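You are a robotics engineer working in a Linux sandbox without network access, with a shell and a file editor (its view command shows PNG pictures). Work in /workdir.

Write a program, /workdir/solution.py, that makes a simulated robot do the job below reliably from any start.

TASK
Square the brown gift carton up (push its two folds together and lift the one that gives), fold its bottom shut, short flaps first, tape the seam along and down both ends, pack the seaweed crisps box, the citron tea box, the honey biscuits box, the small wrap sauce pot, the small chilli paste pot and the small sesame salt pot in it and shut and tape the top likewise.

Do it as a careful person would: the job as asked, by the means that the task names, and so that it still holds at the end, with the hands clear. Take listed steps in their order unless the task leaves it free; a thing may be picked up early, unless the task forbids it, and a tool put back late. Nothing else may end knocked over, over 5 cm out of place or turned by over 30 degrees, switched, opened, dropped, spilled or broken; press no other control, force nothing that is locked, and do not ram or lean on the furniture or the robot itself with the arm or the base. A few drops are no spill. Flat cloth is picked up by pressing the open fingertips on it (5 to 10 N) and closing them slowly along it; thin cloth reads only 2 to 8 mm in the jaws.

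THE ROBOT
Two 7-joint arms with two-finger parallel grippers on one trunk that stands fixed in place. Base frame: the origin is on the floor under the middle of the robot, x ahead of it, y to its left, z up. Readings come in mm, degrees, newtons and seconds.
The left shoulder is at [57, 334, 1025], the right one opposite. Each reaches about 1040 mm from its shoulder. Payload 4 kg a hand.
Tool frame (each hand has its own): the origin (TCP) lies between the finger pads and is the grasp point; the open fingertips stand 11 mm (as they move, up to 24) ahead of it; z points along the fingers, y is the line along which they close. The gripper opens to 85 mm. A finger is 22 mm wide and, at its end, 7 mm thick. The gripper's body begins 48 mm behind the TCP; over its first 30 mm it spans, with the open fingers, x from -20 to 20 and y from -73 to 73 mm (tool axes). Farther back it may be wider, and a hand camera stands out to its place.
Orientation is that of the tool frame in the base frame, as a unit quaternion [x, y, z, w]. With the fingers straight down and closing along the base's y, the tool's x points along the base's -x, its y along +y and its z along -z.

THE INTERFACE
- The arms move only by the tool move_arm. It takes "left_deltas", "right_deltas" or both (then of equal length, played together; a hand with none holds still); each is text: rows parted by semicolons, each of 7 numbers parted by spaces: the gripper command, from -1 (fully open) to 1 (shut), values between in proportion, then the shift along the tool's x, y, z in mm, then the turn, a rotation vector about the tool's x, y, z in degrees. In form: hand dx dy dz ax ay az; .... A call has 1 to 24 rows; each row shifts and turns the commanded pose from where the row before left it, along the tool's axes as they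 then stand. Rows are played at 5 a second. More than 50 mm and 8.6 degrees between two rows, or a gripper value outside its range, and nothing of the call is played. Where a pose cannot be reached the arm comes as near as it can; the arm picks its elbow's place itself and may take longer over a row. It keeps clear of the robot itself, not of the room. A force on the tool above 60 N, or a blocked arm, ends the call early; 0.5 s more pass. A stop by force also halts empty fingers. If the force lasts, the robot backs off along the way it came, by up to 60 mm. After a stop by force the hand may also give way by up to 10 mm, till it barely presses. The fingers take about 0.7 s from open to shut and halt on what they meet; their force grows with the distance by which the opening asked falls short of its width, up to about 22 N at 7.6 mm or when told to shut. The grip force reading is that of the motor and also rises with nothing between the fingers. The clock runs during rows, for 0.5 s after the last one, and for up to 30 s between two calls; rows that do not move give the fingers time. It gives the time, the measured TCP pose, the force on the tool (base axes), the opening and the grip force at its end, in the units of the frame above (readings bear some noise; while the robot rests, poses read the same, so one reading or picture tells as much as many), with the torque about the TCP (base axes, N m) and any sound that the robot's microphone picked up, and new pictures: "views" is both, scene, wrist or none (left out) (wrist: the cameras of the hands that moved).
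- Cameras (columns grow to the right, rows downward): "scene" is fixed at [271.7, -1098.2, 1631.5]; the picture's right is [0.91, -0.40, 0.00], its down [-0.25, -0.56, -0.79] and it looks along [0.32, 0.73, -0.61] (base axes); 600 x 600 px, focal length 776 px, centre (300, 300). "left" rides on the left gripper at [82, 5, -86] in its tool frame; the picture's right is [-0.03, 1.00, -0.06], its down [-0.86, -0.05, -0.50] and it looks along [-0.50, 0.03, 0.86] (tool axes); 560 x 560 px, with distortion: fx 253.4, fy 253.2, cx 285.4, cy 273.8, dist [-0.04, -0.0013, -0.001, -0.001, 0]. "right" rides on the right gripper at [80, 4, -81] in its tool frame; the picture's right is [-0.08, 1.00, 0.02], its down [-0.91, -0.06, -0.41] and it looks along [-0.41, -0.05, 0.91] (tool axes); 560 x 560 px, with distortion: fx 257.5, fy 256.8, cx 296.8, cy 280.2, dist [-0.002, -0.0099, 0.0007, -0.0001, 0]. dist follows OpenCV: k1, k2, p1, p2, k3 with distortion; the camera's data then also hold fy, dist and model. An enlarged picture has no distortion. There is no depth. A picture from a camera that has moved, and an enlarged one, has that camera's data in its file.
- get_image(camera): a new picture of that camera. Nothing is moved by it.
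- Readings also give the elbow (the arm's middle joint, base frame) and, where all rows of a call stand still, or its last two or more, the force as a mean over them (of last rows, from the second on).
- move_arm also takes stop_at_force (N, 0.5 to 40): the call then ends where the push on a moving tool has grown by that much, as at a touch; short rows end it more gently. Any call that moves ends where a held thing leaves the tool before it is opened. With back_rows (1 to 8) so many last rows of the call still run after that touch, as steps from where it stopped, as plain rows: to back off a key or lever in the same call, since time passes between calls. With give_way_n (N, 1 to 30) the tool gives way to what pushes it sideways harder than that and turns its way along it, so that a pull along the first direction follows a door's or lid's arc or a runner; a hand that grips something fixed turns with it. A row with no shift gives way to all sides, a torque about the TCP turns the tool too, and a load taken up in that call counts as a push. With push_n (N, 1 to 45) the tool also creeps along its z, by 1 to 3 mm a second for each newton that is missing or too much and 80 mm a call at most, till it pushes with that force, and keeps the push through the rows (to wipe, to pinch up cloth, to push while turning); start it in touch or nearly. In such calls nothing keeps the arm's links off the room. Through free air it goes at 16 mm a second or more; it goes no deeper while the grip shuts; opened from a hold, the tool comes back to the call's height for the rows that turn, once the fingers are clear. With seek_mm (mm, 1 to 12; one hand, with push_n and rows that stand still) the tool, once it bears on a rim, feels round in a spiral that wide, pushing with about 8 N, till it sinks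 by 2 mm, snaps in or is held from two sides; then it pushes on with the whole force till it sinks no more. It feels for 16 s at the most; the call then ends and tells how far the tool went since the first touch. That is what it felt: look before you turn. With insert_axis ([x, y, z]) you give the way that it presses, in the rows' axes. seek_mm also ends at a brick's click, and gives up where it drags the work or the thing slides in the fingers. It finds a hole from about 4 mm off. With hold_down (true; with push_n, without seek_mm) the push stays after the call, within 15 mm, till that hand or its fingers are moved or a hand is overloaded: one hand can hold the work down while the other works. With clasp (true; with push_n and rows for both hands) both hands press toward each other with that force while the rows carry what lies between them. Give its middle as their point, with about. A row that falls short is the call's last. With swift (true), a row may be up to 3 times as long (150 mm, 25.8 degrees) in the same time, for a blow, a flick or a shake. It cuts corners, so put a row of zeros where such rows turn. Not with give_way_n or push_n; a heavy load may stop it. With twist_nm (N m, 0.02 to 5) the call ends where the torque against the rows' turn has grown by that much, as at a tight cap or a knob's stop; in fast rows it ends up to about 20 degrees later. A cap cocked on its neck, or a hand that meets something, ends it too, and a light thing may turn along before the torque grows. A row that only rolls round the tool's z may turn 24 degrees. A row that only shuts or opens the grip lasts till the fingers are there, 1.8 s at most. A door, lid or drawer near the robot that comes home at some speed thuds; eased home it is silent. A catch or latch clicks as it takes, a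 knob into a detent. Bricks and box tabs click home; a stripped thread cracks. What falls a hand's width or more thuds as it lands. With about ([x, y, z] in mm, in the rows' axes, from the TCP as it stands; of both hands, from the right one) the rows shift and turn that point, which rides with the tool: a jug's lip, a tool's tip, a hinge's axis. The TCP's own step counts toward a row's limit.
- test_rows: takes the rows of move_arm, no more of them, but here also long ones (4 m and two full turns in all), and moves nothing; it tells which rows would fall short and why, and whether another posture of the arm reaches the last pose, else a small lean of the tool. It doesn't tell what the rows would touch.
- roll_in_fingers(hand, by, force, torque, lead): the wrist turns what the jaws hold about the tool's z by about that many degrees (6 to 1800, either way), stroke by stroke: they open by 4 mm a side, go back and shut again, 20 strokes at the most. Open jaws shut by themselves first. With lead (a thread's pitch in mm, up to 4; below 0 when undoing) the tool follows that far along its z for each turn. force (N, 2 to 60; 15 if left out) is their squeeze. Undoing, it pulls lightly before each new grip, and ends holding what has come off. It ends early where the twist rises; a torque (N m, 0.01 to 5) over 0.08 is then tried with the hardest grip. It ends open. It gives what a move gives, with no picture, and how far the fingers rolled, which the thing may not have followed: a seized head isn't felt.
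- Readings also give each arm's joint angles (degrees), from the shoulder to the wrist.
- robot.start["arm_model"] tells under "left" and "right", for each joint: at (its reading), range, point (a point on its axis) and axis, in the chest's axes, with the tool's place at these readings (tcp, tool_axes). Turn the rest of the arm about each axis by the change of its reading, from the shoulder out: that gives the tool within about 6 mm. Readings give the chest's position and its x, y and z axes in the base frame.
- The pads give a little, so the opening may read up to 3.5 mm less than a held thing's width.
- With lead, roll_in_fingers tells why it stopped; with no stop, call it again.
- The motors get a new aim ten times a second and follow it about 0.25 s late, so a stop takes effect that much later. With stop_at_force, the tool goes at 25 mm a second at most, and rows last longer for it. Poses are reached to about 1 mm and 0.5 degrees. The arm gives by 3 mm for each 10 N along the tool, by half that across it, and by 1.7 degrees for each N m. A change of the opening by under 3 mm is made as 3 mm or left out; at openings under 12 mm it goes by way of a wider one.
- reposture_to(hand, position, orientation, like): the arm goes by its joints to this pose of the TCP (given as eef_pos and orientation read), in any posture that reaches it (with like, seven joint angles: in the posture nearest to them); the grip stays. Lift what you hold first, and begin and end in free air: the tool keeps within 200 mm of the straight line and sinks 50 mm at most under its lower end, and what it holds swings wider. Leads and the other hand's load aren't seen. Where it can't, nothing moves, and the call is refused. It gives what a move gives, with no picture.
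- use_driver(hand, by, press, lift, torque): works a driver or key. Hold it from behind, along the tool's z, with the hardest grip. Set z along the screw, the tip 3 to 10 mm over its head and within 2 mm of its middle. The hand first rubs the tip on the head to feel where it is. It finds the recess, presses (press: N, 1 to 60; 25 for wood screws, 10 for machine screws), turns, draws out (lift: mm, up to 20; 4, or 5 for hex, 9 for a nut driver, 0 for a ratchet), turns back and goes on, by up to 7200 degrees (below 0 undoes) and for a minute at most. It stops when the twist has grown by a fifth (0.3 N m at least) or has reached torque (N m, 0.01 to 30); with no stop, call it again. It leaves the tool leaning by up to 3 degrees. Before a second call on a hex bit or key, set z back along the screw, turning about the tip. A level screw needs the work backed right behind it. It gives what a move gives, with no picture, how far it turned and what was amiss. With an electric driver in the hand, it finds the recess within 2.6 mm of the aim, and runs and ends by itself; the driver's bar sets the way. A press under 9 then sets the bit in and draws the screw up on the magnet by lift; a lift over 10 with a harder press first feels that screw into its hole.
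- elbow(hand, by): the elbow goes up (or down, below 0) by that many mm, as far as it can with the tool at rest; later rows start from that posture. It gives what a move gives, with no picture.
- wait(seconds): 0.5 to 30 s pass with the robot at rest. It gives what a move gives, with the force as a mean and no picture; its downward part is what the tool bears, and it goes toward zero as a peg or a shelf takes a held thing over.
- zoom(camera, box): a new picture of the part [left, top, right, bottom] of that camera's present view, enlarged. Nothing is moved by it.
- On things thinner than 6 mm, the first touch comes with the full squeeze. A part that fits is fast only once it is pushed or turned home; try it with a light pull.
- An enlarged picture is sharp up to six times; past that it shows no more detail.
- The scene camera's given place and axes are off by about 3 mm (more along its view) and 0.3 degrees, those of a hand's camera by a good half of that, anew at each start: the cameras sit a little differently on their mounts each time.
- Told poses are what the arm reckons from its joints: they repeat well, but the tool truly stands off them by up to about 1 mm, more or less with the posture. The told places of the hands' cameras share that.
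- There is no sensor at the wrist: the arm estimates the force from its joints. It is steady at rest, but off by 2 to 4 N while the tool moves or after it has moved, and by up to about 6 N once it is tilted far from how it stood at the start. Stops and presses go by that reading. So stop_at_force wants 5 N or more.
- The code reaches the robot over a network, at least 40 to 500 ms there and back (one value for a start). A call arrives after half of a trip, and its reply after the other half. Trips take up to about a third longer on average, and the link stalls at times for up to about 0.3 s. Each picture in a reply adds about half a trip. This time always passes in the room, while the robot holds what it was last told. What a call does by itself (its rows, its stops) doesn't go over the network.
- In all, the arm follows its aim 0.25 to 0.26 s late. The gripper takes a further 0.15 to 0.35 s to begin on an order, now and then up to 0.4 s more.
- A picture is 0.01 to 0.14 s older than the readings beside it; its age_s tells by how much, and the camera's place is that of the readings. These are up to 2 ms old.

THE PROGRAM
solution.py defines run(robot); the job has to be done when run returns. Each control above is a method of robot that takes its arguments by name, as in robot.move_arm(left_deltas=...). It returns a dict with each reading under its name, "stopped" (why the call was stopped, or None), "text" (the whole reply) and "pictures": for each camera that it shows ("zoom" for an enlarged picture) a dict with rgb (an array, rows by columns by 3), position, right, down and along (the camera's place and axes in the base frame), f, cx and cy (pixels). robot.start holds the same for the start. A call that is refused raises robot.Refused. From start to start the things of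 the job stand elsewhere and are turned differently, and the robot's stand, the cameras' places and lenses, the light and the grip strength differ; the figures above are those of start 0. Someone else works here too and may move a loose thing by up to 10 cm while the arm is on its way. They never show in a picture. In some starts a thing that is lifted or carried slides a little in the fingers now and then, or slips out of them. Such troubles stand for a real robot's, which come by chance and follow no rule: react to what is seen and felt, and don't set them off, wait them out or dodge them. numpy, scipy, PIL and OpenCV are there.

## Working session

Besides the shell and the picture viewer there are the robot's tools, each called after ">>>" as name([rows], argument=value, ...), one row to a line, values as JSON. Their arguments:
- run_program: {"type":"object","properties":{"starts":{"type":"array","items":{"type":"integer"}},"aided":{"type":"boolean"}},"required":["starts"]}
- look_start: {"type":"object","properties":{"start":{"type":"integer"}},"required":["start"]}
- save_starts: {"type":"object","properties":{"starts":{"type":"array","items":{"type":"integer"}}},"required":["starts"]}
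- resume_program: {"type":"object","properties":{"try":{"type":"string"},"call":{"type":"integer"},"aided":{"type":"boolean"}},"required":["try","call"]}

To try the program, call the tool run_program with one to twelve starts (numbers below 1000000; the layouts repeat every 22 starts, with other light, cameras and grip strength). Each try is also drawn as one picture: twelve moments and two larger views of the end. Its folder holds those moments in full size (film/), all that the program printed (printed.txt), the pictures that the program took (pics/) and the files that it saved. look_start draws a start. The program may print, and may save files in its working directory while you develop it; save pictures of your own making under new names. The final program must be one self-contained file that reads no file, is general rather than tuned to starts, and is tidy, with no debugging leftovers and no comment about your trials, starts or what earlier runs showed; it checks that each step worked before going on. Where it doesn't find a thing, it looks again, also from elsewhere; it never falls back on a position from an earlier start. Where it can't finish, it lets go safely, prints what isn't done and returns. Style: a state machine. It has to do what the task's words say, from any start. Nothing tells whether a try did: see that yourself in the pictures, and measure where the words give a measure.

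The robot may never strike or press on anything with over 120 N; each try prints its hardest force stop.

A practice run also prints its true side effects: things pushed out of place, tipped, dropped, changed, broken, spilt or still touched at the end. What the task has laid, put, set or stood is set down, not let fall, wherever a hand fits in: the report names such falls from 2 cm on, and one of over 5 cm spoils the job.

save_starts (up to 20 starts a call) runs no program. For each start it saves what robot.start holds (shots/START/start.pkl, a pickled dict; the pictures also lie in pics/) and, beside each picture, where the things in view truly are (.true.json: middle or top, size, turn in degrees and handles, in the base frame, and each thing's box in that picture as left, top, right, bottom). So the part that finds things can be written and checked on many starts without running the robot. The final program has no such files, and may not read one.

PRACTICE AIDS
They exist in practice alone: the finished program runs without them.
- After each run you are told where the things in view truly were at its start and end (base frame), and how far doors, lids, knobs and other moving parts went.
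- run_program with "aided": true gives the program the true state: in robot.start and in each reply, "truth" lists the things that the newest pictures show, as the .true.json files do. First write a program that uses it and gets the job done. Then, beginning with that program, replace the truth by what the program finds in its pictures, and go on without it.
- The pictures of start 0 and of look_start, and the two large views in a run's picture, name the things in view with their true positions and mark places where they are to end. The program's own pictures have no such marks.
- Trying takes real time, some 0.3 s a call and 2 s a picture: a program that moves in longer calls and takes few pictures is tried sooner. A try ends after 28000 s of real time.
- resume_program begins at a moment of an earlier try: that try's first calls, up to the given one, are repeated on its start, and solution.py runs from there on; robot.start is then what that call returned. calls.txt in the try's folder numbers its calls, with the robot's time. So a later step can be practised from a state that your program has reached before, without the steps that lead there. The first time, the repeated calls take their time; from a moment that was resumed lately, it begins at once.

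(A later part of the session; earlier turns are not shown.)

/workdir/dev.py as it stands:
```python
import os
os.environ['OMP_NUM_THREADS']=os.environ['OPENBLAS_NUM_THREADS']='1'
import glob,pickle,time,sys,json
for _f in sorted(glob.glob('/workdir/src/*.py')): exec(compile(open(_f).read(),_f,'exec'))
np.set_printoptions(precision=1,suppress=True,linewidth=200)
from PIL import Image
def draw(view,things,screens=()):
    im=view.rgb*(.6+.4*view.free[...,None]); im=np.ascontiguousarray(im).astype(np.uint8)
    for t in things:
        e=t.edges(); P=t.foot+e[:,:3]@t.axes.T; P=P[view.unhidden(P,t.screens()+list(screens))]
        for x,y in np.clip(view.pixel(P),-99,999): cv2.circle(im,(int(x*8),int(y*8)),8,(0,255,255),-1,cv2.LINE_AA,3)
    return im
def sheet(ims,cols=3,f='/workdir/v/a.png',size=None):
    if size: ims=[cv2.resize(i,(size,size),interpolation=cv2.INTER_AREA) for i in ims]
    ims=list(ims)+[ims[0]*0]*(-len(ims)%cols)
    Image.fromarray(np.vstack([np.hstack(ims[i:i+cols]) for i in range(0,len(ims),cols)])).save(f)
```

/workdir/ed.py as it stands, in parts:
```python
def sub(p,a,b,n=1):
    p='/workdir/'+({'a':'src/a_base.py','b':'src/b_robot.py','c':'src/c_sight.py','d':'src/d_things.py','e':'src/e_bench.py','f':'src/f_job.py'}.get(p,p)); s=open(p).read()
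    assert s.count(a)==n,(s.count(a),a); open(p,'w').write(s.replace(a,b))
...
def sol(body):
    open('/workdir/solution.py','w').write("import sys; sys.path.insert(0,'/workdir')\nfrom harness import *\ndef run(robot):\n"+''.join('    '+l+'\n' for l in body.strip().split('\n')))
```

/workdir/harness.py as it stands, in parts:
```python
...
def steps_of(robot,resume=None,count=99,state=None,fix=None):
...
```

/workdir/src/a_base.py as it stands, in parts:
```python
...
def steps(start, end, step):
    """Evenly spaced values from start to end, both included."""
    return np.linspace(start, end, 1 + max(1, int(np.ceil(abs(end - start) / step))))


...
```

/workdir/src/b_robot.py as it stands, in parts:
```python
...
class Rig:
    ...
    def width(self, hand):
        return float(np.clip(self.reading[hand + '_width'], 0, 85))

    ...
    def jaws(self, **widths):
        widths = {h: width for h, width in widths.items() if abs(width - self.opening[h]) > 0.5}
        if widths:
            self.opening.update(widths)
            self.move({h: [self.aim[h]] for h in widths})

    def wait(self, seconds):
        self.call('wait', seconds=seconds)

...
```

```bash
cd /workdir && cat src/e_bench.py; cat harness.py ed.py lg.sh
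```

```text
# ---------------------------------------------------------------- the bench

def places_round(thing, reach, step, yaws):
    """Rows of (x, y, z, yaw) round a thing."""
    span = steps(-reach, reach, step)
    return np.array(list(product(thing.foot[0] + span, thing.foot[1] + span, thing.foot[2:], yaws)))


def at_places(balls, places):
    return carried(np.array(balls, float), places[:, :3], Rotation.from_rotvec(np.radians(places[:, 3:]) * UP).as_matrix())


def moved(thing, foot, yaw):
    thing = deepcopy(thing)
    thing.foot, thing.yaw = np.array(foot, float), yaw
    return thing


class Bench:
    """What stands on the table, and the ways of looking at it and reaching for it."""

    def __init__(self, robot):
        self.rig = Rig(robot)
        self.table = self.sign = self.tray = self.gun = self.carton = None
        self.goods, self.packed, self.held = [], [], {}

    def things(self):
        things = [self.table, self.sign, self.tray, self.gun, self.carton] + self.goods
        return [thing for thing in things if thing and thing not in self.held.values()]

    def solids(self, *but):
        return [solid for thing in self.things() if thing not in but for solid in thing.solids()]

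    def inward(self, points):
        """How far the points lie inside the table's front edge."""
        return (points[..., :3] - self.table.foot) @ self.table.axes[:, 0]

    def strain(self, hand, wrists, places):
        """How far the worst of these places of the wrist lies beyond an easy reach."""
        wrists = at_places(np.column_stack([wrists, np.zeros(len(wrists))]), places)[..., :3]
        return np.maximum(norm(wrists - self.rig.arm[hand].shoulder).max(1) - 680, 0)

    def homeward(self, hand, point, swing=0):
        return heading(yaw_of(self.rig.arm[hand].shoulder - point) + swing)

    def plan(self, hand, way, ranges, solids, **options):
        choice, merit = self.rig.best(hand, way, ranges, solids, **options)
        if merit < WORST_MERIT:
            raise Trouble('the %s hand has no room or reach for its work' % hand)
        return choice

    def reach(self, hand, poses, width=None, alone=True, others=None):
        """Bring the hand to the first of the poses; alone, the other hand makes way for it."""
        rig, other = self.rig, OTHER[hand]
        if alone and gap_to_balls(rig.swept(hand, poses), rig.balls(other)) < 70:
            self.park(other)
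        if width is not None:
            rig.jaws(**{hand: width})
        rig.approach(hand, poses, self.solids(), others)

    def park(self, hand):
        rest = self.rig.arm[hand].shoulder + (380, -190 * SIDE[hand], 60), leaning(-X, 15)
        self.rig.approach(hand, [rest, rest], self.solids())

    def gaze(self, hand, point, radius, swing=0, slants=(20, 35, 50, 5), distance=380, alone=True):
        """Go and take a picture of what lies round the point."""
        def way(slant, more):
            toward = self.homeward(hand, point, swing + more)
            axes = leaning(toward, slant + 14)
            return [(point + distance * (UP * cosd(slant) + toward * sind(slant)) - axes @ EYE, axes)] * 2

        others = None if alone else self.rig.balls(OTHER[hand])
        choice = self.plan(hand, way, (slants, (0, 20, -20, 40, -40)), self.solids(), width=85, wanted=35, others=others)
        self.reach(hand, way(*choice), 85, alone)
        return self.rig.view(hand, point, radius)

    def screens(self, thing):
        """Solids that may hide the thing."""
        return self.carton.screens() if isinstance(thing, (Box, Pot, Gun)) else []

    def locate(self, guesses, hands=HANDS):
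        """Look for a thing that may have been moved; of several guesses at it, gives the one that fits best."""
        views, first = [], guesses[0]
        for attempt, reach in enumerate((110, 160, 220)):
            for hand in hands[::-1]:
                swing = SIDE[hand] * (15, 45, -25)[attempt]
                views.append(self.gaze(hand, first.middle(), first.RADIUS + reach - 50, swing, (35, 25, 45, 12)))
            found = deepcopy(guesses)
            for thing in found:
                thing.seek(views, reach, thing.SWING * (attempt + 1), screens=self.screens(thing))
                thing.refine(views)
            thing = max(found, key=lambda thing: thing.score + 0.03 * (thing is found[0]))
            if thing.score > thing.SURE:
                return thing
        raise Trouble('the %s is not to be found' % first.NAME)

    def confirm(self, thing, *hands, rise=False):
        """A last look from close by: corrects the thing's place, unless it has been moved."""
        views = [self.rig.view(hand, thing.middle(), thing.RADIUS) for hand in hands]
        seen = deepcopy(thing)
        seen.seek(views, thing.RADIUS / 2, min(thing.SWING, 12), rise, self.screens(thing))
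        shift, spin = seen.foot - thing.foot, (seen.yaw - thing.yaw) * bool(thing.SWING)
        if seen.score < thing.SURE / 2 or norm(shift) > 12 or abs(spin) > 8:
            raise Trouble('the %s is not where it was' % thing.NAME)
        trust = np.clip(25 * norm(shift) / thing.RADIUS, 0.4, 1) * (seen.score > thing.SURE)
        thing.foot, thing.yaw = thing.foot + trust * shift, thing.yaw + trust * spin

    def find_goods(self, views, kind, count, centre, reach, taken=()):
        """The best matches for goods of one kind, on the tray or beside it."""
        probe, found = kind(centre, 0), []
        places = places_round(probe, reach, 5, np.unique(steps(-kind.SWING, kind.SWING, 10)))
        places[:, 2] = self.floor(places)
        scores = probe.rate(views, places, probe.BLUR)
        for _ in range(count + 5):
            for other in list(taken) + found:
                scores[norm(places[:, :2] - other.foot[:2]) < (40 if other.score > other.SURE else 12)] = -9
            place = places[scores.argmax()]
            found.append(kind(place[:3], place[3]))
            found[-1].settle(views, screens=self.screens(probe))
        return sorted((good for good in found if good.score > good.SURE), key=lambda good: -good.score)[:count]

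    def floor(self, points):
        """The height at which a thing stands at each point."""
        on_tray = (np.abs((points[..., :3] - self.tray.foot) @ self.tray.axes)[..., :2] < (90, 125)).all(-1)
        return self.table.foot[2] + 4 * on_tray

    def take(self, hand, thing, width):
        """Shut the fingers on the thing, which then counts as part of the hand."""
        self.rig.jaws(**{hand: 0})
        if abs(self.rig.width(hand) - width) > 6:
            self.rig.jaws(**{hand: min(85, max(width, self.rig.width(hand)) + 12)})
            raise Trouble('the %s is not properly between the fingers' % thing.NAME)
        position, axes = self.rig.aim[hand]
        self.held[hand] = thing
        self.rig.load[hand] = carried(thing.balls(), axes.T @ (thing.foot - position), axes.T @ thing.axes)

    def release(self, hand, width):
        self.rig.jaws(**{hand: width})
        self.rig.load[hand] = NO_BALLS
        self.held.pop(hand, None)


# dev harness: logging, overlays, checkpoints
from dev import *
import dev,traceback
T0=time.time(); N=[0]; TRUTH={}; FRESH=[]; SPENT=Counter()
def log(*a): print(re.sub(r'(?<=\[) +| +(?=\])|(?<=\S ) +','',' '.join(map(str,a))),file=open('log.txt','a'))
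_call=Rig.call
def call(s,name,**k):
    t=time.time()
    try: r=_call(s,name,**k)
    except s.robot.Refused as e: log('   REFUSED',name,k.get('hand'),str(e)[:200]); N[0]-=1; raise
    finally: N[0]+=1; SPENT[name]+=time.time()-t
    line=[f'{x.name}:{x.lineno}' for x in traceback.extract_stack() if 'f_job' in x.filename or 'solution' in x.filename][-1:]
    heard=[l for l in r['text'].split('\n') if l.startswith('heard')]
    hs=[h for h in HANDS if h+'_deltas' in k or k.get('hand')==h]
    print(N[0],name[:4],*line,*[f"{h[0]} p{s.pose(h)[0]} lag{s.lag(h) if name=='move_arm' else ''} F{s.force(h)} w{s.width(h):.1f} q{np.degrees(s.posture(h)).round().astype(int)}" for h in hs],*heard,r.get('stopped') or '',file=open('moves.txt','a'))
    if heard: log('  ',N[0],*line,*heard)
    if r.get('truth') and name=='zoom':
        FRESH[:]=[t['name'].replace('brown gift ','') for t in r['truth']]; TRUTH.update(zip(FRESH,r['truth']))
    return r
Rig.call=call
_vi=View.__init__
def vi(s,p,b): _vi(s,p,b); s.raw=(p,b); s.n=N[0]
View.__init__=vi
def angles(): return ' '.join(''.join(w[0] for w in k.split()[1:3])+'=%g'%TRUTH[k]['now'] for k in sorted(FRESH,key=lambda k:k.split()[:0:-1]) if abs(TRUTH[k].get('now',0))>1.5 and 'back wall' not in k)
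def error(t):
    if not FRESH: return ''
    if isinstance(t,Carton):
        for a,b in(('carton left wall','carton right wall'),('carton','carton back wall')):
            if a in FRESH and b in FRESH: return 'err %s '%(t.middle()-(np.array(TRUTH[a]['centre'])+TRUTH[b]['centre'])/2)+angles()
        return angles()
    if isinstance(t,FlatCarton) and 'carton' in FRESH: C=TRUTH['carton']; return 'err %s'%(t.foot-C['centre']-80*heading(C['yaw'])+2*UP)
    C=[TRUTH[k] for k in FRESH if k.endswith(t.NAME) and 'goal' not in k]
    if C: C=min(C,key=lambda c:norm(t.foot-c['centre'])); return 'err %s %.0f'%(t.foot-[*C['centre'][:2],C['foot_top_z'][0]],(t.yaw-C['yaw']+90)%180-90)
    return ''
VIEWS=[]; _view=Rig.view
def view(s,*a): VIEWS.append(_view(s,*a)); return VIEWS[-1]
Rig.view=view
def keep(tag,things,before=None):
    if VIEWS:
        sheet([draw(v,things) for v in VIEWS],len(VIEWS),'o_%03d_%s.jpg'%(N[0],tag))
        pickle.dump(([v.raw for v in VIEWS],things,before,{k:TRUTH[k] for k in FRESH}),open('v_%03d_%s.pkl'%(N[0],tag),'wb'))
    VIEWS.clear()
def say(tag,t): log('  ',N[0],tag,t.NAME,t.foot,'%.1f'%t.yaw,'s=%.2f'%t.score,*['%s=%.0f'%(k[0],v) for k,v in t.angle.items() if abs(v)>1.5],error(t))
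LAST=[None]; _seek=Thing.seek
def seek(s,*a,**k): LAST[0]=s; return _seek(s,*a,**k)
Thing.seek=seek
def wrap(name):
    f=getattr(Bench,name)
    def g(s,t,*a,**k):
        VIEWS.clear(); before=deepcopy(t); r=None
        try: r=f(s,t,*a,**k); return r
        finally: o=r if isinstance(r,Thing) else LAST[0]; say(name,o); keep(name,[o],before)
    setattr(Bench,name,g)
wrap('locate'); wrap('confirm')
def restore(robot,folder,n):
    job,state=pickle.load(open(f'/workdir/runs/{folder}/ck_{n:03d}.pkl','rb')); job.rig.robot=robot; N[0]=n; return job,state
def checkpoint(job,state):
    robot,job.rig.robot=job.rig.robot,None; pickle.dump((job,state),open('ck_%03d.pkl'%N[0],'wb')); job.rig.robot=robot
    log(N[0],state.upper(),'t=%.0f real=%.0f'%(job.rig.reading['time'],time.time()-T0))
def steps_of(robot,resume=None,count=99,state=None,fix=None):
    job,st=restore(robot,*resume) if resume else (Job(robot),'survey'); state=state or st
    if fix: fix(job)
    try:
        while state and count:
            checkpoint(job,state); count-=1; was=state
            try: state=getattr(job,state)()
            finally:
                if was=='survey':
                    for t in job.things(): say('survey',t)
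                keep(was,job.things())
        checkpoint(job,state or 'end')
    except Exception as e: log('FAILED',N[0],repr(e),[f'{x.name}:{x.lineno}' for x in traceback.extract_tb(e.__traceback__)][1:])
    log({k:round(v) for k,v in SPENT.items()})
    return job
def probe(job,tag='',cams=('scene',),save=False):
    rig=job.rig; seen={}
    for c in cams:
        r=rig.call('get_image',camera=c); seen.update({t['name'].replace('brown gift ',''):t for t in r['truth']})
        if save: Image.fromarray(r['pictures'][c]['rgb']).save('p_%03d_%s.jpg'%(N[0],c))
    FRESH[:]=list(seen); TRUTH.update(seen); C=job.carton; A=C.axes
    at=''
    for k in('carton','carton back wall'):
        if k in seen: at+=' %s'%((np.array(seen[k]['centre'])-C.foot)@A)+(' y%.0f'%(seen[k]['yaw']-C.yaw) if k=='carton' else '')
    log('  P',N[0],tag,angles(),at,*[f"{h[0]} lag{rig.lag(h)@A} F{rig.force(h)@A}" for h in HANDS])
def stepwise(job,cams=('scene',),every=3):
    """every listed pose becomes a call of its own, followed by a probe"""
    mv=Rig.move
    def move(s,paths,**k):
        n=len(list(paths.values())[0])
        for i in range(0,n,every):
            r=mv(s,{h:list(p)[i:i+every] for h,p in paths.items()},**k)
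            if max(norm(s.lag(h)) for h in HANDS)>1.6: probe(job,[x.lineno for x in traceback.extract_stack() if 'f_job' in x.filename][-1],cams)
        return r
    Rig.move=move
def sub(p,a,b,n=1):
    p='/workdir/'+({'a':'src/a_base.py','b':'src/b_robot.py','c':'src/c_sight.py','d':'src/d_things.py','e':'src/e_bench.py','f':'src/f_job.py'}.get(p,p)); s=open(p).read()
    assert s.count(a)==n,(s.count(a),a); open(p,'w').write(s.replace(a,b))
def cut(p,a,z,b):
    """replace from a up to (not including) z"""
    p='/workdir/'+({'a':'src/a_base.py','b':'src/b_robot.py','c':'src/c_sight.py','d':'src/d_things.py','e':'src/e_bench.py','f':'src/f_job.py'}.get(p,p)); s=open(p).read()
    assert s.count(a)==1,(s.count(a),a); i=s.index(a); j=s.index(z,i+1) if z else len(s); open(p,'w').write(s[:i]+b+s[j:])
def sol(body):
    open('/workdir/solution.py','w').write("import sys; sys.path.insert(0,'/workdir')\nfrom harness import *\ndef run(robot):\n"+''.join('    '+l+'\n' for l in body.strip().split('\n')))
#!/bin/bash
# lg.sh [run number] [from call] [to call]
d=$(ls -d /workdir/runs/${1:-}* | tail -1)
if [ -z "$2" ]; then echo $d; [ -z "$1" ] && [ "$(cat /tmp/seen)" = "$d" ] && exit; echo $d > /tmp/seen; cut -c1-260 $d/log.txt; else awk -v a=$2 -v b=${3:-9999} '$1>=a && $1<=b' $d/moves.txt | grep -v ' zoom ' | sed -E 's/ +/ /g; s/\[ /[/g; s/ \]/]/g' | { [ -z "$Q" ] && sed -E 's/ q\[[^]]*\]//g' || cat; } | cut -c1-${W:-210}; fi
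```

```bash
cd /workdir && sed -n 1,260p src/f_job.py
```

```text
# ---------------------------------------------------------------- the job

FOLD_CONTACT = {'left': (9, 3.7), 'right': (20, 9.3)}
FOLD_LEANS, FOLD_GAP = (20, 32, 44), 7
TAPE_WAY = ((175, 30, -56), (120, -38, -56), (120, 15, -30), (100, 12, 5), (-95, 12, 5), (-125, 15, 45),
            (-120, -38, 80), (-125, -50, 30), (-190, 60, 30))


def fold_pose(flat, hand, lean, gap=0):
    """Shut fingers with one corner at the crease of a fold; pushed flat, the fold would only jam."""
    out, away = SIDE[hand] * flat.axes[:, 0], flat.axes[:, 1]
    slope, height = FOLD_CONTACT[hand]
    axes = frame((-UP * cosd(slope) - out * sind(slope)) * cosd(lean) + away * sind(lean), out * cosd(slope) - UP * sind(slope))
    corner = axes @ (-11, -7 * np.sign(axes[2, 1]), fingertip(0))
    return flat.at(SIDE[hand] * (185 + gap), 0, height) - corner, axes


def swung(flat, corner):
    """How far the right fold has swung from where it lay when the carton is opened to this angle."""
    proud = CARD * min(1, corner / 60)
    return flat.axes @ (160 * cosd(corner) + proud * sind(corner) - 160, 0, 160 * sind(corner) - proud * cosd(corner) - 5.6)


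class Job(Bench):
    """The states of the work. Each gives the name of the next one."""

    def __init__(self, robot):
        super().__init__(robot)
        self.guesses, self.grip, self.taped = [], None, 0

    # ---- looking

    def survey(self):
        rig, views = self.rig, []
        unknown = [block((900, 0, 440), (1100, 3000, 880)), block((1100, 0, 900), (660, 3000, 300))]
        for hand, across in (('right', -560), ('right', -290), ('left', 200), ('left', -20)):
            axes = leaning(unit(self.homeward(hand, np.array([560, across, 0])) - X), 27)
            pose = np.array([570, across, 1150]) - axes @ EYE, axes
            rig.approach(hand, [pose, pose], unknown)
            views.append(rig.view(hand))
        flat = FlatCarton((650, -280, 740), -95)
        flat.seek(views, (150, 320), 45, rise=True)
        _, y, z = flat.foot
        self.table, self.sign = Table((490, y, z), 0), Sign((880, y, z), -90)
        self.tray, self.gun, self.carton = Tray((680, y + 380, z), 0), Gun((700, y - 280, z), 0), flat
        for thing, reach, swing in ((self.table, (110, 0), 20), (self.sign, (130, 220), 45), (self.tray, 170, 90), (self.gun, 170, 70)):
            thing.seek(views, reach, swing)
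        for thing in self.things():
            if thing.score < thing.SURE:
                raise Trouble('the %s is not to be found' % thing.NAME)
        views, self.goods = [self.gaze('left', self.tray.at(0, 0, 40), 170)], []
        for kind in (Pot, Box):
            self.goods += self.find_goods(views, kind, 3, self.tray.foot, 130, self.goods)
        if len(self.goods) < 6:
            raise Trouble('not all goods are to be found')
        return 'make_room'

    def inspect(self):
        """See how the carton stands, and go on with what is due."""
        carton = self.carton = self.locate(self.guesses + [self.carton])
        self.guesses = []
        if isinstance(carton, FlatCarton):
            return 'make_room'
        if carton.lying:
            return 'square_up' if carton.angle['corner'] < 79 and not self.taped else 'roll_over'
        if self.taped and not carton.floored:
            return 'roll_over'
        return 'pack' if carton.floored and self.goods else 'fold_short_flaps'

    # ---- squaring up

    def make_room(self):
        """Slide the flat carton to where both hands can get at its folds."""
        rig, flat = self.rig, self.carton
        places = places_round(flat, 80, 10, flat.yaw + steps(-30, 30, 5))
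        change = places - np.append(flat.foot, flat.yaw)
        solids, rim = self.solids(flat, self.table), outline(flat.shape()[0], 25)[::2, :4] * (1, 1, 1, 0)
        merit = -norm(change * (0.04, 0.04, 0, 0.1)) - 6 * change.any(1) - 0.5 * np.maximum(np.abs(places[:, 3] + 88) - 14, 0)
        merit += np.minimum(self.inward(at_places([(-185, 0, 0, 0), (0, -40, 0, 0), (185, 0, 0, 0)], places)).min(1) - 85, 0)
        for share in (0.5, 1):
            merit += 3 * np.minimum(gap_to_solids(at_places(rim, places - (1 - share) * change), solids) - 8, 0)
        for hand in HANDS:
            merits = []
            for lean in FOLD_LEANS:
                pose = fold_pose(FlatCarton((0, 0, 0), 0), hand, lean, FOLD_GAP)
                gap = gap_to_solids(at_places(carried(hand_balls(0), *pose), places), solids)
                merits.append(2 * np.minimum(gap - 9, 0) - 0.4 * self.strain(hand, [backed(pose, 310)[0]], places))
            merit += np.max(merits, 0)
        change = change[merit.argmax()]
        if not change.any():
            return 'open_up'

        def way(tilt, swing):
            axes = leaning(self.homeward('right', flat.foot, swing), tilt)
            ends = [touching(flat.at(0, 0, 12) + share * change[:3], turn(UP, share * change[3]) @ axes, -UP, 85) for share in (0, 1)]
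            return [shifted(ends[0], 130 * UP), *ends, shifted(ends[1], 60 * UP)]

        choice = self.plan('right', way, ((15, 30), (0, 30, -30)), solids, width=85)
        self.reach('right', way(*choice), 85)
        self.confirm(flat, 'right')
        _, start, end, off = way(*choice)
        self.guesses = [moved(flat, flat.foot + change[:3], flat.yaw + change[3])]
        rig.go('right', shifted(start, 6 * UP))
        rig.bear('right', -UP, 4)
        rig.go('right', shifted(end, rig.aim['right'][0] - start[0]), step=6, twist=2, rest=2)
        rig.go('right', off, step=10)
        return 'inspect'

    def open_up(self):
        """Push the two folds together, and lift the right one as it gives."""
        rig, flat = self.rig, self.carton

        def way(hand, lean):
            poses = [shifted(fold_pose(flat, hand, lean, FOLD_GAP), height * UP) for height in (90, 14)]
            for corner in (2, 4, 6, 8, 11, 14, 18, 22, *range(27, 73, 5)):
                squeeze = np.interp(corner, (2, 8, 22, 40), (21, 21, 9, 4))
                drift = 0.5 * (160 - 160 * cosd(corner)) * flat.axes[:, 0]
                poses.append(shifted(fold_pose(flat, hand, lean, -squeeze), drift + (hand == 'right') * swung(flat, corner)))
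            return poses

        leans, solids = {}, self.solids(flat, self.table)
        for hand in HANDS[::-1]:
            leans[hand] = self.plan(hand, way, ((hand,), FOLD_LEANS), solids, wanted=8)[1]
            self.reach(hand, way(hand, leans[hand]), 0, alone=hand == 'right')
        self.confirm(flat, *HANDS, rise=True)
        paths, errors = {hand: way(hand, leans[hand]) for hand in HANDS}, {}
        rig.move({hand: paths[hand][1:2] for hand in HANDS}, step=15)
        for hand, (slope, height) in FOLD_CONTACT.items():
            sunk = paths[hand][1][0][2] - rig.touch(hand, -35 * UP)[0][2]
            errors[hand] = 14 + height - 22 * sind(slope) - sunk
            paths[hand] = [shifted(pose, errors[hand] * UP) for pose in paths[hand]]
            rig.go(hand, shifted(paths[hand][1], -13.5 * UP))
        if abs(errors['left'] - errors['right']) > 4.5:
            raise Trouble('a hand came down on something else than the table')
        error = flat.foot[2] + np.mean(list(errors.values())) - self.table.foot[2]
        flat.foot[2] = self.table.foot[2]
        for thing in self.things():
            thing.foot = thing.foot + error * UP
        self.guesses = [Carton(flat.at(-25 + 80 * cosd(corner), 0, 0), flat.yaw, corner) for corner in (24, 14, 34)]
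        rig.move({hand: paths[hand][2:10] for hand in HANDS}, step=3)
        rig.move({hand: paths[hand][10:] for hand in HANDS}, step=8, rest=10)
        back = [shifted(paths['right'][-1], swung(flat, corner) - swung(flat, 72)) for corner in range(67, 26, -5)]
        rig.go('right', *back, shifted(back[-1], 12 * flat.axes[:, 0]), shifted(back[-1], 12 * flat.axes[:, 0] + 90 * UP), step=12)
        rig.shift('left', -12 * flat.axes[:, 0])
        rig.shift('left', 110 * UP)
        return 'inspect'

    def square_up(self):
        """The creases spring back by half, so pin the carton by its lowest flap and bend them far past square."""
        rig, carton = self.rig, self.carton
        first = carton.angle['corner']

        def pin(tilt, swing, roll):
            toward = heading(carton.yaw - 90 + swing)
            pose = touching(carton.at(40 - 80 * cosd(carton.angle['corner']), -116, CARD), leaning(toward, tilt, roll), -UP)
            return [shifted(pose, 90 * toward + 60 * UP), shifted(pose, 35 * toward + 14 * UP), shifted(pose, 8 * UP), pose]

        def pushed(lean, corner):
            flat = FlatCarton(carton.at(80 - 80 * cosd(carton.angle['corner']), 0, 0), carton.yaw)
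            down = -flat.axes @ (cosd(max(corner, 70)), 0, sind(max(corner, 70)))
            return shifted(fold_pose(flat, 'right', lean), swung(flat, corner) + 14 * down)

        def push(lean):
            start = shifted(pushed(lean, first), 25 * carton.axes[:, 0])
            return [shifted(start, 90 * UP), start] + [pushed(lean, corner) for corner in steps(first + 5, 138, 6)]

        lean, = self.plan('right', push, (FOLD_LEANS,), self.solids(carton))
        self.reach('right', push(lean), 0)
        others = rig.swept('right', push(lean), rig.posture('right'))
        choice = self.plan('left', pin, ((52, 58, 46), (-10, -25, 5), (270, 90)), self.solids(carton, self.table), others=others)
        self.reach('left', pin(*choice), 0, alone=False, others=others)
        self.confirm(carton, *HANDS)
        rig.go('left', *pin(*choice)[1:3], step=15)
        rig.bear('left', -UP, 6)
        self.guesses = [Carton(carton.at(80 * (cosd(corner) - cosd(first)), 0, 0), carton.yaw, corner) for corner in (86, 74, 62, 50)]
        swing_back = [pushed(lean, corner) for corner in steps(135, 66, 6)]
        rig.go('right', *push(lean)[1:], step=16, rest=5)
        rig.go('right', *swing_back, *swing_back[::-1], pushed(lean, 139), step=16, rest=10)
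        rig.go('right', *swing_back, shifted(swing_back[-1], 80 * UP), step=16)
        rig.go('left', *pin(*choice)[2::-1], step=15)
        return 'inspect'

    # ---- turning the carton

    def work_site(self):
        """A place near the carton with room all round, which both arms reach well."""
        places = places_round(self.carton, 90, 10, steps(-105, -65, 5))
        halo = [(x, y, 62, 36) for x in (-172, 172) for y in (-50, 0, 40)]
        halo += [(x, y, z, 10) for x in (-108, -54, 0, 54, 108) for y, z in ((-126, 10), (126, 10), (160, 130))]
        merit = np.minimum(gap_to_solids(at_places(halo, places), self.solids(self.carton, self.table)) - 20, 0)
        merit += 2 * np.minimum(self.inward(at_places([(-108, -84, 0, 0), (108, -84, 0, 0)], places)).min(1) - 35, 0)
        merit -= 0.4 * self.strain('left', [(-370, 30, 300), (-300, 0, 420)], places)
        merit -= 0.4 * self.strain('right', [(370, 30, 300), (-400, -280, 220), (-80, 0, 520)], places)
        merit -= norm((places - np.append(self.carton.foot, self.carton.yaw)) * (0.02, 0.02, 0, 0.05))
        return places[merit.argmax()]

    def roll_over(self):
        """Clasp the carton between the hands and give it a quarter turn, the side toward the robot going up."""
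        rig, before, site = self.rig, self.carton, self.work_site()
        corner = before.angle['corner'] if before.lying else 180 - before.angle['corner']
        after = Carton(site[:3], site[3], corner, not before.lying, bool(self.taped))

        def clasp(hand, rise, cone, lean, rolled, lift, gap):
            share = rolled / 90
            middle = before.foot + share * (after.foot - before.foot)
            middle[2] += before.height() * cosd(rolled) + after.height() * sind(rolled) + lift
            body = turn(UP, before.yaw + share * (after.yaw - before.yaw)) @ turn(X, -rolled)
            toward = turn(X, -lean) @ -Y
            tool = frame(-SIDE[hand] * X * cosd(cone) - toward * sind(cone), toward)
            return middle + body @ ((SIDE[hand] * (108.5 + gap), 0, rise) - tool @ (11, 0, fingertip(30))), body @ tool

        def way(*choice):
            stages = [(0, 70, 45), (0, 0, 14), (0, 0, -8), *[(rolled, 22, -8) for rolled in range(0, 91, 10)],
                      (90, 0, -8), (90, 0, 12), (90, 70, 35)]
            return [clasp(*choice, *stage) for stage in stages]

        plans = []
        for rise in (0, 16):
            ranges = (rise,), (35, 42, 49), (15, 5, 25, -5)
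            plans.append([rig.best(hand, way, ((hand,), *ranges), self.solids(before), 30) for hand in HANDS])
            if min(merit for _, merit in plans[-1]) > -12:
                break
        plan = max(plans, key=lambda plan: plan[0][1] + plan[1][1])
        if min(merit for _, merit in plan) < WORST_MERIT:
            raise Trouble('the hands have no room or reach to turn the carton')
        for choice, _ in plan[::-1]:
            self.reach(choice[0], way(*choice), 30, alone=choice[0] == 'right')
        self.confirm(before, *HANDS)
        self.guesses = [after]
        for part, step in ((slice(1, 2), 15), (slice(2, 3), 4), (slice(3, -3), 10), (slice(-3, -1), 4), (slice(-1, None), 15)):
            rig.move({choice[0]: way(*choice)[part] for choice, _ in plan}, step=step, twist=4)
        return 'inspect'

    # ---- folding the flaps

    def combing(self, side, along, tilt, roll):
        """Poses in which the open hand folds a flap with one finger, to end astride of it and the opposite one."""
        carton, poses = self.carton, []
        out = -carton.on_flap(side, 0, 0)[1]
        crease = np.cross(UP, out)
        axes = leaning(-crease, tilt, roll)
        corner = axes @ (-11 * np.clip(axes[2, 0] * 99, -1, 1), 0, fingertip(85)) + 42.5 * out
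        last = 64 if side in SHORT_FLAPS else 39
        for angle in np.linspace(carton.angle[side], 90, 10):
            radius = np.interp(angle, (0, 70), (62, last))
            poses.append((carton.on_flap(side, angle, radius)[0] + along * crease - corner, axes))
        return [shifted(poses[0], 90 * UP + 20 * out), shifted(poses[0], 20 * out)] + poses

    def fold_short_flaps(self):
        """Each hand folds one, so that the pushes cancel; the right hand then keeps both down."""
        rig, carton = self.rig, self.carton

        def poking(tilt, swing, roll):
            axes, poses = leaning(heading(carton.yaw + 180 + swing), tilt, roll), []
            for angle in np.linspace(carton.angle['left'], 90, 10):
                point, push = carton.on_flap('left', angle, np.interp(angle, (40, 90), (62, 42)))
                poses.append(touching(point + 15 * carton.axes[:, 1], axes, push))
            return [shifted(poses[0], 70 * UP - 70 * carton.axes[:, 0]), shifted(poses[0], -16 * carton.axes[:, 0])] + poses

        solids = self.solids(carton) + carton.sides(*LONG_FLAPS)
```

```bash
cd /workdir && sed -n 260,500p src/f_job.py
```

```text
        solids = self.solids(carton) + carton.sides(*LONG_FLAPS)
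        right = self.plan('right', self.combing, (('right',), (15,), (8, 15, 2), (0, 180)), solids, width=85)
        self.reach('right', self.combing(*right), 85)
        left = self.plan('left', poking, ((62, 70, 54), (0, 12, 24), (0, 180, 90, 270)), solids + carton.sides('left')[:1],
                         others=rig.swept('right', self.combing(*right)[:7], rig.posture('right')))
        self.reach('left', poking(*left), 0, alone=False)
        self.confirm(carton, *HANDS)
        paths = {'left': poking(*left), 'right': self.combing(*right)}
        rig.move({hand: paths[hand][1:2] for hand in HANDS})
        rig.move({hand: paths[hand][2:8] for hand in HANDS}, step=9)
        for hand in HANDS:
            rig.go(hand, *paths[hand][8:], shifted(paths[hand][-1], -3 * UP), step=9)
        carton.angle.update(left=90, right=90)
        rig.shift('left', 50 * UP - 90 * carton.axes[:, 0])
        return 'fold_long_flaps'

    def fold_long_flaps(self):
        """The left hand turns the near one in and holds the carton by it, while the right hand folds the far one."""
        rig, carton = self.rig, self.carton
        right, away, _ = carton.axes.T

        def pinching(lean, roll):
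            poses = []
            for angle in steps(carton.angle['near'], 62, 8):
                point, push = carton.on_flap('near', angle, 62)
                up = np.cross(right, push)
                poses.append((point + push * CARD / 2 - 100 * right, frame(right * sind(lean) - up * cosd(lean), up) @ turn(UP, roll)))
            return [backed(poses[0], 75)] + poses + [shifted(poses[-1], -45 * right), shifted(poses[-1], 40 * UP - 80 * right)]

        def hooking(along, tilt, swing, roll):
            axes, poses = leaning(heading(carton.yaw - 90 + swing), tilt, roll), []
            for angle in range(0, 91, 10):
                edge, push = carton.on_flap('far', angle, FLAP)[0], carton.on_flap('far', max(angle, tilt), 0)[1]
                below = np.interp(angle, (30, 90), (14, 42)) * np.cross(right, push)
                poses.append(touching(edge + below + along * right, axes, push))
            return [shifted(poses[0], 45 * UP + 12 * away), shifted(poses[0], 12 * away)] + poses

        pinch = self.plan('left', pinching, ((70, 78, 60, 86, 50), (0, 180)), self.solids(carton), others=rig.balls('right'))
        self.reach('left', pinching(*pinch), 40, alone=False)
        self.confirm(carton, *HANDS)
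        rig.go('left', pinching(*pinch)[1], step=15)
        rig.jaws(left=0)
        rig.go('left', *pinching(*pinch)[2:-2], twist=4)
        carton.angle['near'] = 60
        rig.go('right', backed(rig.aim['right'], 120))
        ranges = (-30, 0), (25, 35, 45), (0, 25, -25), (0, 180)
        hook = self.plan('right', hooking, ranges, self.solids(carton) + carton.sides('near'), others=rig.balls('left'))
        self.reach('right', hooking(*hook), 0, alone=False)
        rig.go('right', *hooking(*hook)[1:], hooking(15, *hook[1:])[-1], step=9)
        rig.bear('right', -UP, 8)
        rig.jaws(left=14)
        rig.go('left', *pinching(*pinch)[-2:], step=12)
        carton.angle.update(near=30, far=90)
        ranges = ('near',), (-62,), (42, 50, 34, 58), (180, 0)
        comb = self.plan('left', self.combing, ranges, self.solids(carton), width=85, others=rig.balls('right'))
        self.reach('left', self.combing(*comb), 85, alone=False)
        rig.go('left', *self.combing(*comb)[1:], step=9)
        rig.bear('left', -UP, 10)
        carton.angle['near'] = 90
        rig.go('right', backed(rig.aim['right'], 70))
        return 'take_gun'

    # ---- taping

    def gun_pose(self, along, height, lean, grip=None):
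        """The hand's pose that puts the roller's middle over the seam; lean swings the handle to the left."""
        position, axes = grip or self.grip
        gun = self.carton.axes @ np.column_stack([(sind(lean), 0, -cosd(lean)), (cosd(lean), 0, sind(lean)), -Y])
        return self.carton.top(along, 0, height) + gun @ (position - Gun.ROLLER), gun @ axes

    def take_gun(self):
        rig = self.rig

        def grip(tilt):
            return Gun.GRIP + 8 * UP, leaning(-X, tilt)

        def way(tilt):
            pose = self.gun.at(*grip(tilt)[0]), self.gun.axes @ grip(tilt)[1]
            return [shifted(pose, 130 * UP), pose]

        def taping(tilt):
            return [self.gun_pose(*stage, grip(tilt)) for stage in TAPE_WAY]

        merits = {tilt: rig.best('right', way, ((tilt,),), self.solids(self.gun, self.table), 50)[1] - rank * 4 +
                  rig.best('right', taping, ((tilt,),), self.solids(self.gun), 22)[1] for rank, tilt in enumerate((25, 35, 15, 5))}
        tilt = max(merits, key=merits.get)
        self.reach('right', way(tilt), 50, alone=False)
        self.confirm(self.gun, 'right')
        rig.go('right', way(tilt)[1], step=15)
        self.take('right', self.gun, 22)
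        self.grip = grip(tilt)
        rig.go('right', way(tilt)[0], step=10)
        return 'tape'

    def tape(self):
        """Up the right wall, along the seam and down the left wall; the left hand steadies the carton."""
        rig, carton = self.rig, self.carton
        right, wall, top = carton.axes[:, 0], 108.5 + Gun.ROLLER_RADIUS, Gun.ROLLER_RADIUS
        roller = self.grip[1].T @ (Gun.ROLLER - self.grip[0])

        def roll(start, end, push, depth):
            """Press the roller on at the start, and roll it to the end."""
            start, end = self.gun_pose(*start), self.gun_pose(*end)
            rig.go('right', shifted(start, -8 * push), step=12, twist=5)
            rig.go('right', start, step=4)
            rig.bear('right', push, depth, roller)
            rig.go('right', shifted(end, rig.aim['right'][0] - start[0]), step=4)

        self.reach('right', [self.gun_pose(*stage) for stage in TAPE_WAY], alone=False)
        rig.go('right', self.gun_pose(wall + 25, -38, -56))
        roll((wall, -38, -56), (wall, -7, -56), -right, 6)
        rig.go('right', self.gun_pose(wall + 6, -7, -56), self.gun_pose(wall + 3, top + 6, -30), step=8, twist=5)
        roll((99, top, 5), (-20, top, 5), -UP, 5)
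        rig.shift('left', 60 * UP - 20 * right, step=10)
        self.park('left')
        rig.shift('right', -75 * right, step=4)
        rig.go('right', self.gun_pose(-95, top + 8, 5), self.gun_pose(-wall - 6, top + 8, 45), self.gun_pose(-wall - 8, -7, 80), step=8, twist=5)

        def steady(along, across, tilt, swing, roll):
            pose = touching(carton.top(along, across), leaning(self.homeward('left', carton.foot, swing), tilt, roll), -UP, 30)
            return [shifted(pose, 70 * UP), shifted(pose, 3 * UP)]

        ranges = (20, 55, -15), (-20, -50), (35, 45, 25, 55), (0, 20, -20, 40), (0, 180)
        choice = self.plan('left', steady, ranges, self.solids(carton), width=30, wanted=25, others=rig.balls('right'))
        self.reach('left', steady(*choice), 30, alone=False)
        rig.go('left', steady(*choice)[1], step=10)
        rig.bear('left', -UP, 9)
        roll((-wall, -7, 80), (-wall, -38, 80), right, 6)
        rig.go('right', self.gun_pose(-wall - 3, -38, 80), step=4)
        rig.go('left', steady(*choice)[0], step=10)
        self.park('left')
        rig.go('right', self.gun_pose(-wall - 3, -50, 55), self.gun_pose(-wall - 3, -50, 30), self.gun_pose(-wall - 60, -40, 30), step=6, twist=3)
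        rig.go('right', self.gun_pose(*TAPE_WAY[-1]))
        self.taped += 1
        return 'stow_gun'

    def stow_gun(self):
        rig = self.rig
        pose = self.gun.at(*self.grip[0]), self.gun.axes @ self.grip[1]
        self.reach('right', [shifted(pose, 110 * UP), pose], alone=False)
        rig.go('right', shifted(pose, 25 * UP), step=12)
        rig.touch('right', -40 * UP)
        self.release('right', 50)
        rig.shift('right', 110 * UP, step=15)
        return 'inspect' if self.taped < 2 else 'finish'

    # ---- packing

    def handling(self, hand, good, width, azimuths, tilt, lift, but):
        """The best way down to the good with this grip, as a function, and its merit."""
        def way(azimuth):
            pose = good.at(0, 0, 31), good.axes @ leaning(heading(azimuth), tilt)
            return [shifted(pose, lift * UP), pose]

        solids = self.solids(but, self.table)
        choice, merit = self.rig.best(hand, way, (azimuths,), solids, width + 11, wanted=7, fussy=0)
        return lambda: way(*choice), merit

    def transfer_plan(self, hand, good, start, end, lift):
        """Merit, width, way to the start and way to the end of the best grip for moving the good."""
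        plans = [(-np.inf,)]
        for (rank, tilt), (width, azimuths) in product(enumerate((10, -12, 18, 0, 30, -20, 40)), good.GRIPS):
            if max(plan[0] for plan in plans) < -5 - rank:
                put, merit = self.handling(hand, end, width, azimuths, tilt, lift, good)
                if merit > WORST_MERIT:
                    fetch, more = self.handling(hand, start, width, azimuths, tilt, 80, good)
                    plans.append((merit + more - rank, width, fetch, put))
        return max(plans, key=lambda plan: plan[0])

    def relay_spots(self, good):
        """Free places on the table between the two arms, the most promising first."""
        places = places_round(self.carton, 330, 15, (0,))
        gap = gap_to_solids(at_places([(0, 0, 20, 45), (0, 0, 125, 80)], places), self.solids(self.table, good))
        merit = np.minimum(gap - 25, 0) + 2 * np.minimum(self.inward(places) - 60, 0)
        for hand, easy in (('left', 760), ('right', 660)):
            merit -= 0.3 * np.maximum(norm(places[:, :2] - self.rig.arm[hand].shoulder[:2]) - easy, 0)
        for _ in range(4):
            foot = places[merit.argmax(), :3]
            merit[norm(places[:, :3] - foot) < 40] = -np.inf
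            for swing in (0, -35, 35, 90) if good.SWING else (0,):
                yield moved(good, foot, yaw_of(self.homeward('right', foot)) + 90 + swing)

    def pack(self):
        """The pots go in first and the boxes on top of them; what neither hand can bring alone is passed on over the table."""
        layer, index = divmod(len(self.packed), 3)
        kind, spacing = ((Pot, 58), (Box, 53))[layer]
        slot = kind(self.carton.at((-1, 1, 0)[index] * spacing, 0, 2 * CARD + layer * Pot.HEIGHT), self.carton.yaw + 90)
        lift = 190 - layer * Pot.HEIGHT
        goods = sorted((good for good in self.goods if isinstance(good, kind)), key=lambda good: good.foot[1])

        def plans():
            for good in goods:
                for hand in HANDS[::-1]:
                    yield *self.transfer_plan(hand, good, good, slot, lift), hand, good, slot
                for spot in self.relay_spots(good):
                    onward = self.transfer_plan('right', good, spot, slot, lift)[0]
                    if onward > WORST_MERIT:
                        merit, *rest = self.transfer_plan('left', good, good, spot, 80)
                        yield min(merit, onward - 3), *rest, 'left', good, spot

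        best = (-np.inf,)
        for tried, plan in enumerate(plans()):
            best = max(best, plan, key=lambda plan: plan[0])
            if best[0] > -14 - 2 * tried:
                break
        if best[0] < WORST_MERIT:
            raise Trouble('the hands have no room or reach for the next %s' % kind.NAME)
        self.transfer(*best[1:])
        if best[-1] is slot:
            self.goods.remove(best[-2])
            self.packed.append(slot)
        return 'pack' if self.goods else 'inspect'

    def transfer(self, width, fetch, put, hand, good, end):
        rig = self.rig
        self.reach(hand, fetch(), min(85, width + 13))
        self.confirm(good, hand)
        rig.go(hand, fetch()[1], step=12)
        self.take(hand, good, width)
        rig.go(hand, fetch()[0], step=15)
        self.reach(hand, put())
        rig.go(hand, shifted(put()[1], 9 * UP), step=15)
        rig.touch(hand, -22 * UP)
        self.release(hand, width + 8)
        good.foot, good.yaw = end.foot, end.yaw
        rig.go(hand, put()[0], step=15)

    def finish(self):
        for hand in HANDS:
            self.park(hand)
        return None
```

```bash
cd /workdir && cat solution.py | head -50; ./lg.sh 040; cat dry.py; ls runs/040*
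```

```text
import sys; sys.path.insert(0,'/workdir')
from harness import *
def run(robot):
    j,_=restore(robot,'039_start19',344); rig=j.rig
    for good,hand,(w,az) in zip(sorted(j.goods,key=lambda g:g.foot[1]),('right','left'),Box.GRIPS[::-1]):
        fetch,m=j.handling(hand,good,w,az,10,80,good); log(hand,w,m)
        j.reach(hand,fetch(),min(85,w+13)); j.confirm(good,hand); rig.go(hand,fetch()[1],step=12)
        for d in (-1,0,0.5,1,1.5,2,2.5,3,4,5,6,7,8):
            rig.heard=''; rig.jaws(**{hand:w-d}); a=rig.width(hand),rig.reading[hand+'_gripper_force']
            z=''
            if 0<=d<=2.5:
                rig.shift(hand,6*UP); r=rig.call('get_image',camera=hand); z=[t['centre'] for t in r['truth'] if t['name'].endswith('box') and norm(np.array(t['centre'])-good.foot)<35]
                b=rig.width(hand),rig.reading[hand+'_gripper_force']; z=[b,z]; rig.shift(hand,-6*UP)
            log(d,a,z,rig.heard); rig.jaws(**{hand:w+5})
            if rig.heard: break
        rig.go(hand,fetch()[0])
/workdir/runs/040_start19
right 72 0
   348 confirm box [629.2 97.7 733.4] -13.6 s=0.64 err [0.2 -0.3 -0.6] 0
-1 (73.2, 0.1) 
0 (72.5, 0.0) [(72.5, 0.1), [[630.0, 98.0, 752.0]]] 
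0.5 (71.6, 1.0) [(71.6, 1.5), [[630.0, 98.0, 758.0]]] 
1 (71.9, 0.8) [(71.9, 0.7), [[630.0, 98.0, 759.0]]] 
1.5 (71.6, 1.5) [(71.6, 1.7), [[629.0, 98.0, 758.0]]] 
2 (69.8, 25.9) [(70.1, 0.0), [[629.0, 97.0, 752.0]]] 
2.5 (70.1, 0.0) [(70.1, 0.0), [[629.0, 98.0, 752.0]]] 
3 (69.1, 1.7) 
4 (69.1, 2.2) 
5 (68.8, 5.2) 
6 (67.9, 9.2) 
7 (67.6, 11.3) 
8 (67.6, 13.1) 
left 46 -2.2224959842561525
   400 confirm box [624.6 173.2 733.4] 10.8 s=0.64 err [0.6 1.2 -0.6] -0
-1 (47.1, 0.0) 
0 (45.9, 0.0) [(45.9, 0.1), [[623.0, 173.0, 752.0]]] 
0.5 (45.6, 1.4) [(45.6, 1.5), [[622.0, 173.0, 758.0]]] 
1 (45.9, 0.4) [(45.9, 0.6), [[623.0, 173.0, 758.0]]] 
1.5 (43.1, 28.5) [(44.3, 0.1), [[623.0, 173.0, 752.0]]] 
2 (44.3, 0.1) [(44.3, 0.1), [[623.0, 173.0, 752.0]]] 
2.5 (43.7, 0.4) [(43.7, 0.1), [[623.0, 173.0, 758.0]]] 
3 (43.7, 0.0) 
4 (41.5, 25.0) 
   438 run:14 heard: crack
# kinematic dry run of the whole job on the 22 layouts
from dev import *
import dev,traceback
D=pickle.load(open('db.pkl','rb'))
class Fake:
    class Refused(Exception): pass
    def __init__(s,n):
        s.start=pickle.load(open(f'shots/{n}/start.pkl','rb')); c=np.array(s.start['chest position'])
        s.arm={h:Arm(s.start['arm_model'][h],c) for h in HANDS}; s.q={h:np.radians(s.start[h+'_joint angles'])[None] for h in HANDS}
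        s.p={h:(np.array(s.start[h+'_eef_pos']),Rotation.from_quat(s.start[h+'_orientation']).as_matrix()) for h in HANDS}; s.w=dict(left=85,right=85); s.n=Counter(); s.floor=dict(left=0,right=0); s.gap=999; s.ease=99
    def rep(s,text=''):
        r=dict(stopped=None,text=text)
        for h in HANDS: r.update({h+'_eef_pos':s.p[h][0],h+'_orientation':Rotation.from_matrix(s.p[h][1]).as_quat(),h+'_joint angles':np.degrees(s.q[h][0]),h+'_width':max(s.w[h],s.floor[h]),h+'_wrist_force':[0,0,0]})
        return r
    def move_arm(s,**k):
        s.n['move']+=1; R={h:np.array([r.split() for r in k[h+'_deltas'].split(';')],float) for h in HANDS if h+'_deltas' in k}
        for i in range(len(list(R.values())[0])):
            for h in R:
                r=R[h][i]; p,A=s.p[h]; s.p[h]=(p+A@r[1:4],A@Rotation.from_rotvec(np.radians(r[4:])).as_matrix()); s.w[h]=(1-r[0])*42.5
                if s.w[h]>1: s.floor[h]=0
                s.q[h],e=s.arm[h].solve(s.q[h],s.p[h],8); e=s.arm[h].ease(s.q[h],e)[0]
                if e<s.ease: s.ease=e; s.at=(h[0],np.degrees(s.q[h][0]).astype(int).tolist(),[x.lineno for x in traceback.extract_stack() if 'f_job' in x.filename][0])
            B=[s.arm[h].balls(s.q[h],np.vstack([hand_balls(max(s.w[h],s.floor[h])),s.job.rig.load[h]]))[0] for h in HANDS]; d=norm(B[0][:,None,:3]-B[1][:,:3])-B[0][:,3:]-B[1][:,3]
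            if d.min()<s.gap: s.gap=d.min(); s.pair=[int(x)-14 for x in np.unravel_index(d.argmin(),d.shape)]+[[x.lineno for x in traceback.extract_stack() if 'f_job' in x.filename][0]]
        return s.rep()
    def reposture_to(s,hand,position,like,orientation):
        s.n['repo']+=1; s.p[hand]=(np.array(position),Rotation.from_quat(orientation).as_matrix()); s.q[hand]=np.radians(like)[None]; return s.rep()
    def wait(s,seconds): return s.rep()
Rig.bear=lambda s,*a:None
def touch(s,hand,offset,force=7):
    d=norm(offset); s.shift(hand,unit(offset)*{35:14.5,40:25,22:9}.get(round(d),d/2)); return s.pose(hand)
Rig.touch=touch; Rig.view=lambda s,*a:None
class Dry(Job):
    def confirm(s,*a,**k): pass
    def locate(s,g,hand='right'): s.gaze(hand,g[0].middle(),200); return g[0]
    def take(s,h,t,w): s.rig.robot.floor[h]=w; super().take(h,t,w)
    def transfer(s,w,f,p,h,g,e):
        notes.append('%s w%d t%.0f'%(h[0],w,np.degrees(np.arcsin(f()[0][1][2,0])))); super().transfer(w,f,p,h,g,e)
if len(glob.glob('drystubs.py')): exec(open('drystubs.py').read())
_best=Rig.best; notes=[]
def best(s,hand,way,*a,**k):
    c,m=_best(s,hand,way,*a,**k)
    if m<LIM and state not in('pack',) and sys._getframe(1).f_code.co_name!='take_gun': notes.append('%s.%s%s=%.0f'%(hand[0],way.__name__,str(c).replace(' ','').replace("'%s',"%hand,''),m))
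    return c,m
Rig.best=best; LIM=-20
def go(n):
    global state
    f=Fake(n); j=f.job=Dry(f); j.__dict__.update(deepcopy(D[n])); state='make_room'; out=[]; t0=time.time()
    for i in range(60):
        notes.clear(); f.gap=999; f.ease=99; t=time.time()
        try:
            nxt=getattr(j,state)()
            if state=='make_room' and nxt=='inspect':
                c=j.guesses[0]; notes.append('%s %.0f'%((c.foot-j.carton.foot)[:2],c.yaw-j.carton.yaw))
        except Trouble as e: notes.append('TROUBLE %s @%s'%(e,[x.name+str(x.lineno) for x in traceback.extract_tb(e.__traceback__)][1:])); nxt=None
        if f.gap<20: notes.append('armgap %.0f%s'%(f.gap,f.pair))
        if f.ease<4: notes.append('ease %.0f%s'%(f.ease,f.at))
        if time.time()-t>12: notes.append('%.0fs'%(time.time()-t))
        if notes: out.append((state[:9]+': ' if state!='pack' else '')+' '.join(notes))
        state=nxt
        if not state or state==STOP: break
    print(n,'%.0fs'%(time.time()-t0),dict(f.n),j.carton.foot[:2],round(j.carton.yaw),' | '.join(out),flush=True)
STOP=None
if __name__=='__main__':
    from multiprocessing import Pool
    if sys.argv[1:] and not sys.argv[-1].isdigit(): STOP=sys.argv.pop()
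    Pool(2).map(go,[int(a) for a in sys.argv[1:]] or range(22),1)
calls.txt
film
film.png
log.txt
moves.txt
o_348_confirm.jpg
o_400_confirm.jpg
pics
printed.txt
solution.py
v_348_confirm.pkl
v_400_confirm.pkl
```

```bash
cd /workdir && cat > /tmp/e.py <<'EOF'
from ed import *
sub('b','''    def wait(self, seconds):''','''    def nip(self, hand, width):
        """Close lightly on something frail: a millimetre under its width the jaws would already crush it."""
        for squeeze in steps(0.6, 3, 0.4):
            self.jaws(**{hand: width + 4})
            self.jaws(**{hand: width - squeeze})
            if self.reading[hand + '_gripper_force'] > 0.35:
                return True
        return False

    def wait(self, seconds):''')
sub('e','''        self.rig.jaws(**{hand: 0})
        if abs(self.rig.width(hand) - width) > 6:''','''        if isinstance(thing, Box):
            met = self.rig.nip(hand, width)
        else:
            self.rig.jaws(**{hand: 0})
            met = abs(self.rig.width(hand) - width) < 6
        if not met:''')
sub('harness.py',"w{s.width(h):.1f} q","w{s.width(h):.1f}/{s.reading[h+'_gripper_force']} q")
sol("steps_of(robot,('039_start19',344))")
EOF
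PYTHONPATH=. python3 /tmp/e.py
```

```text
(no output)
```

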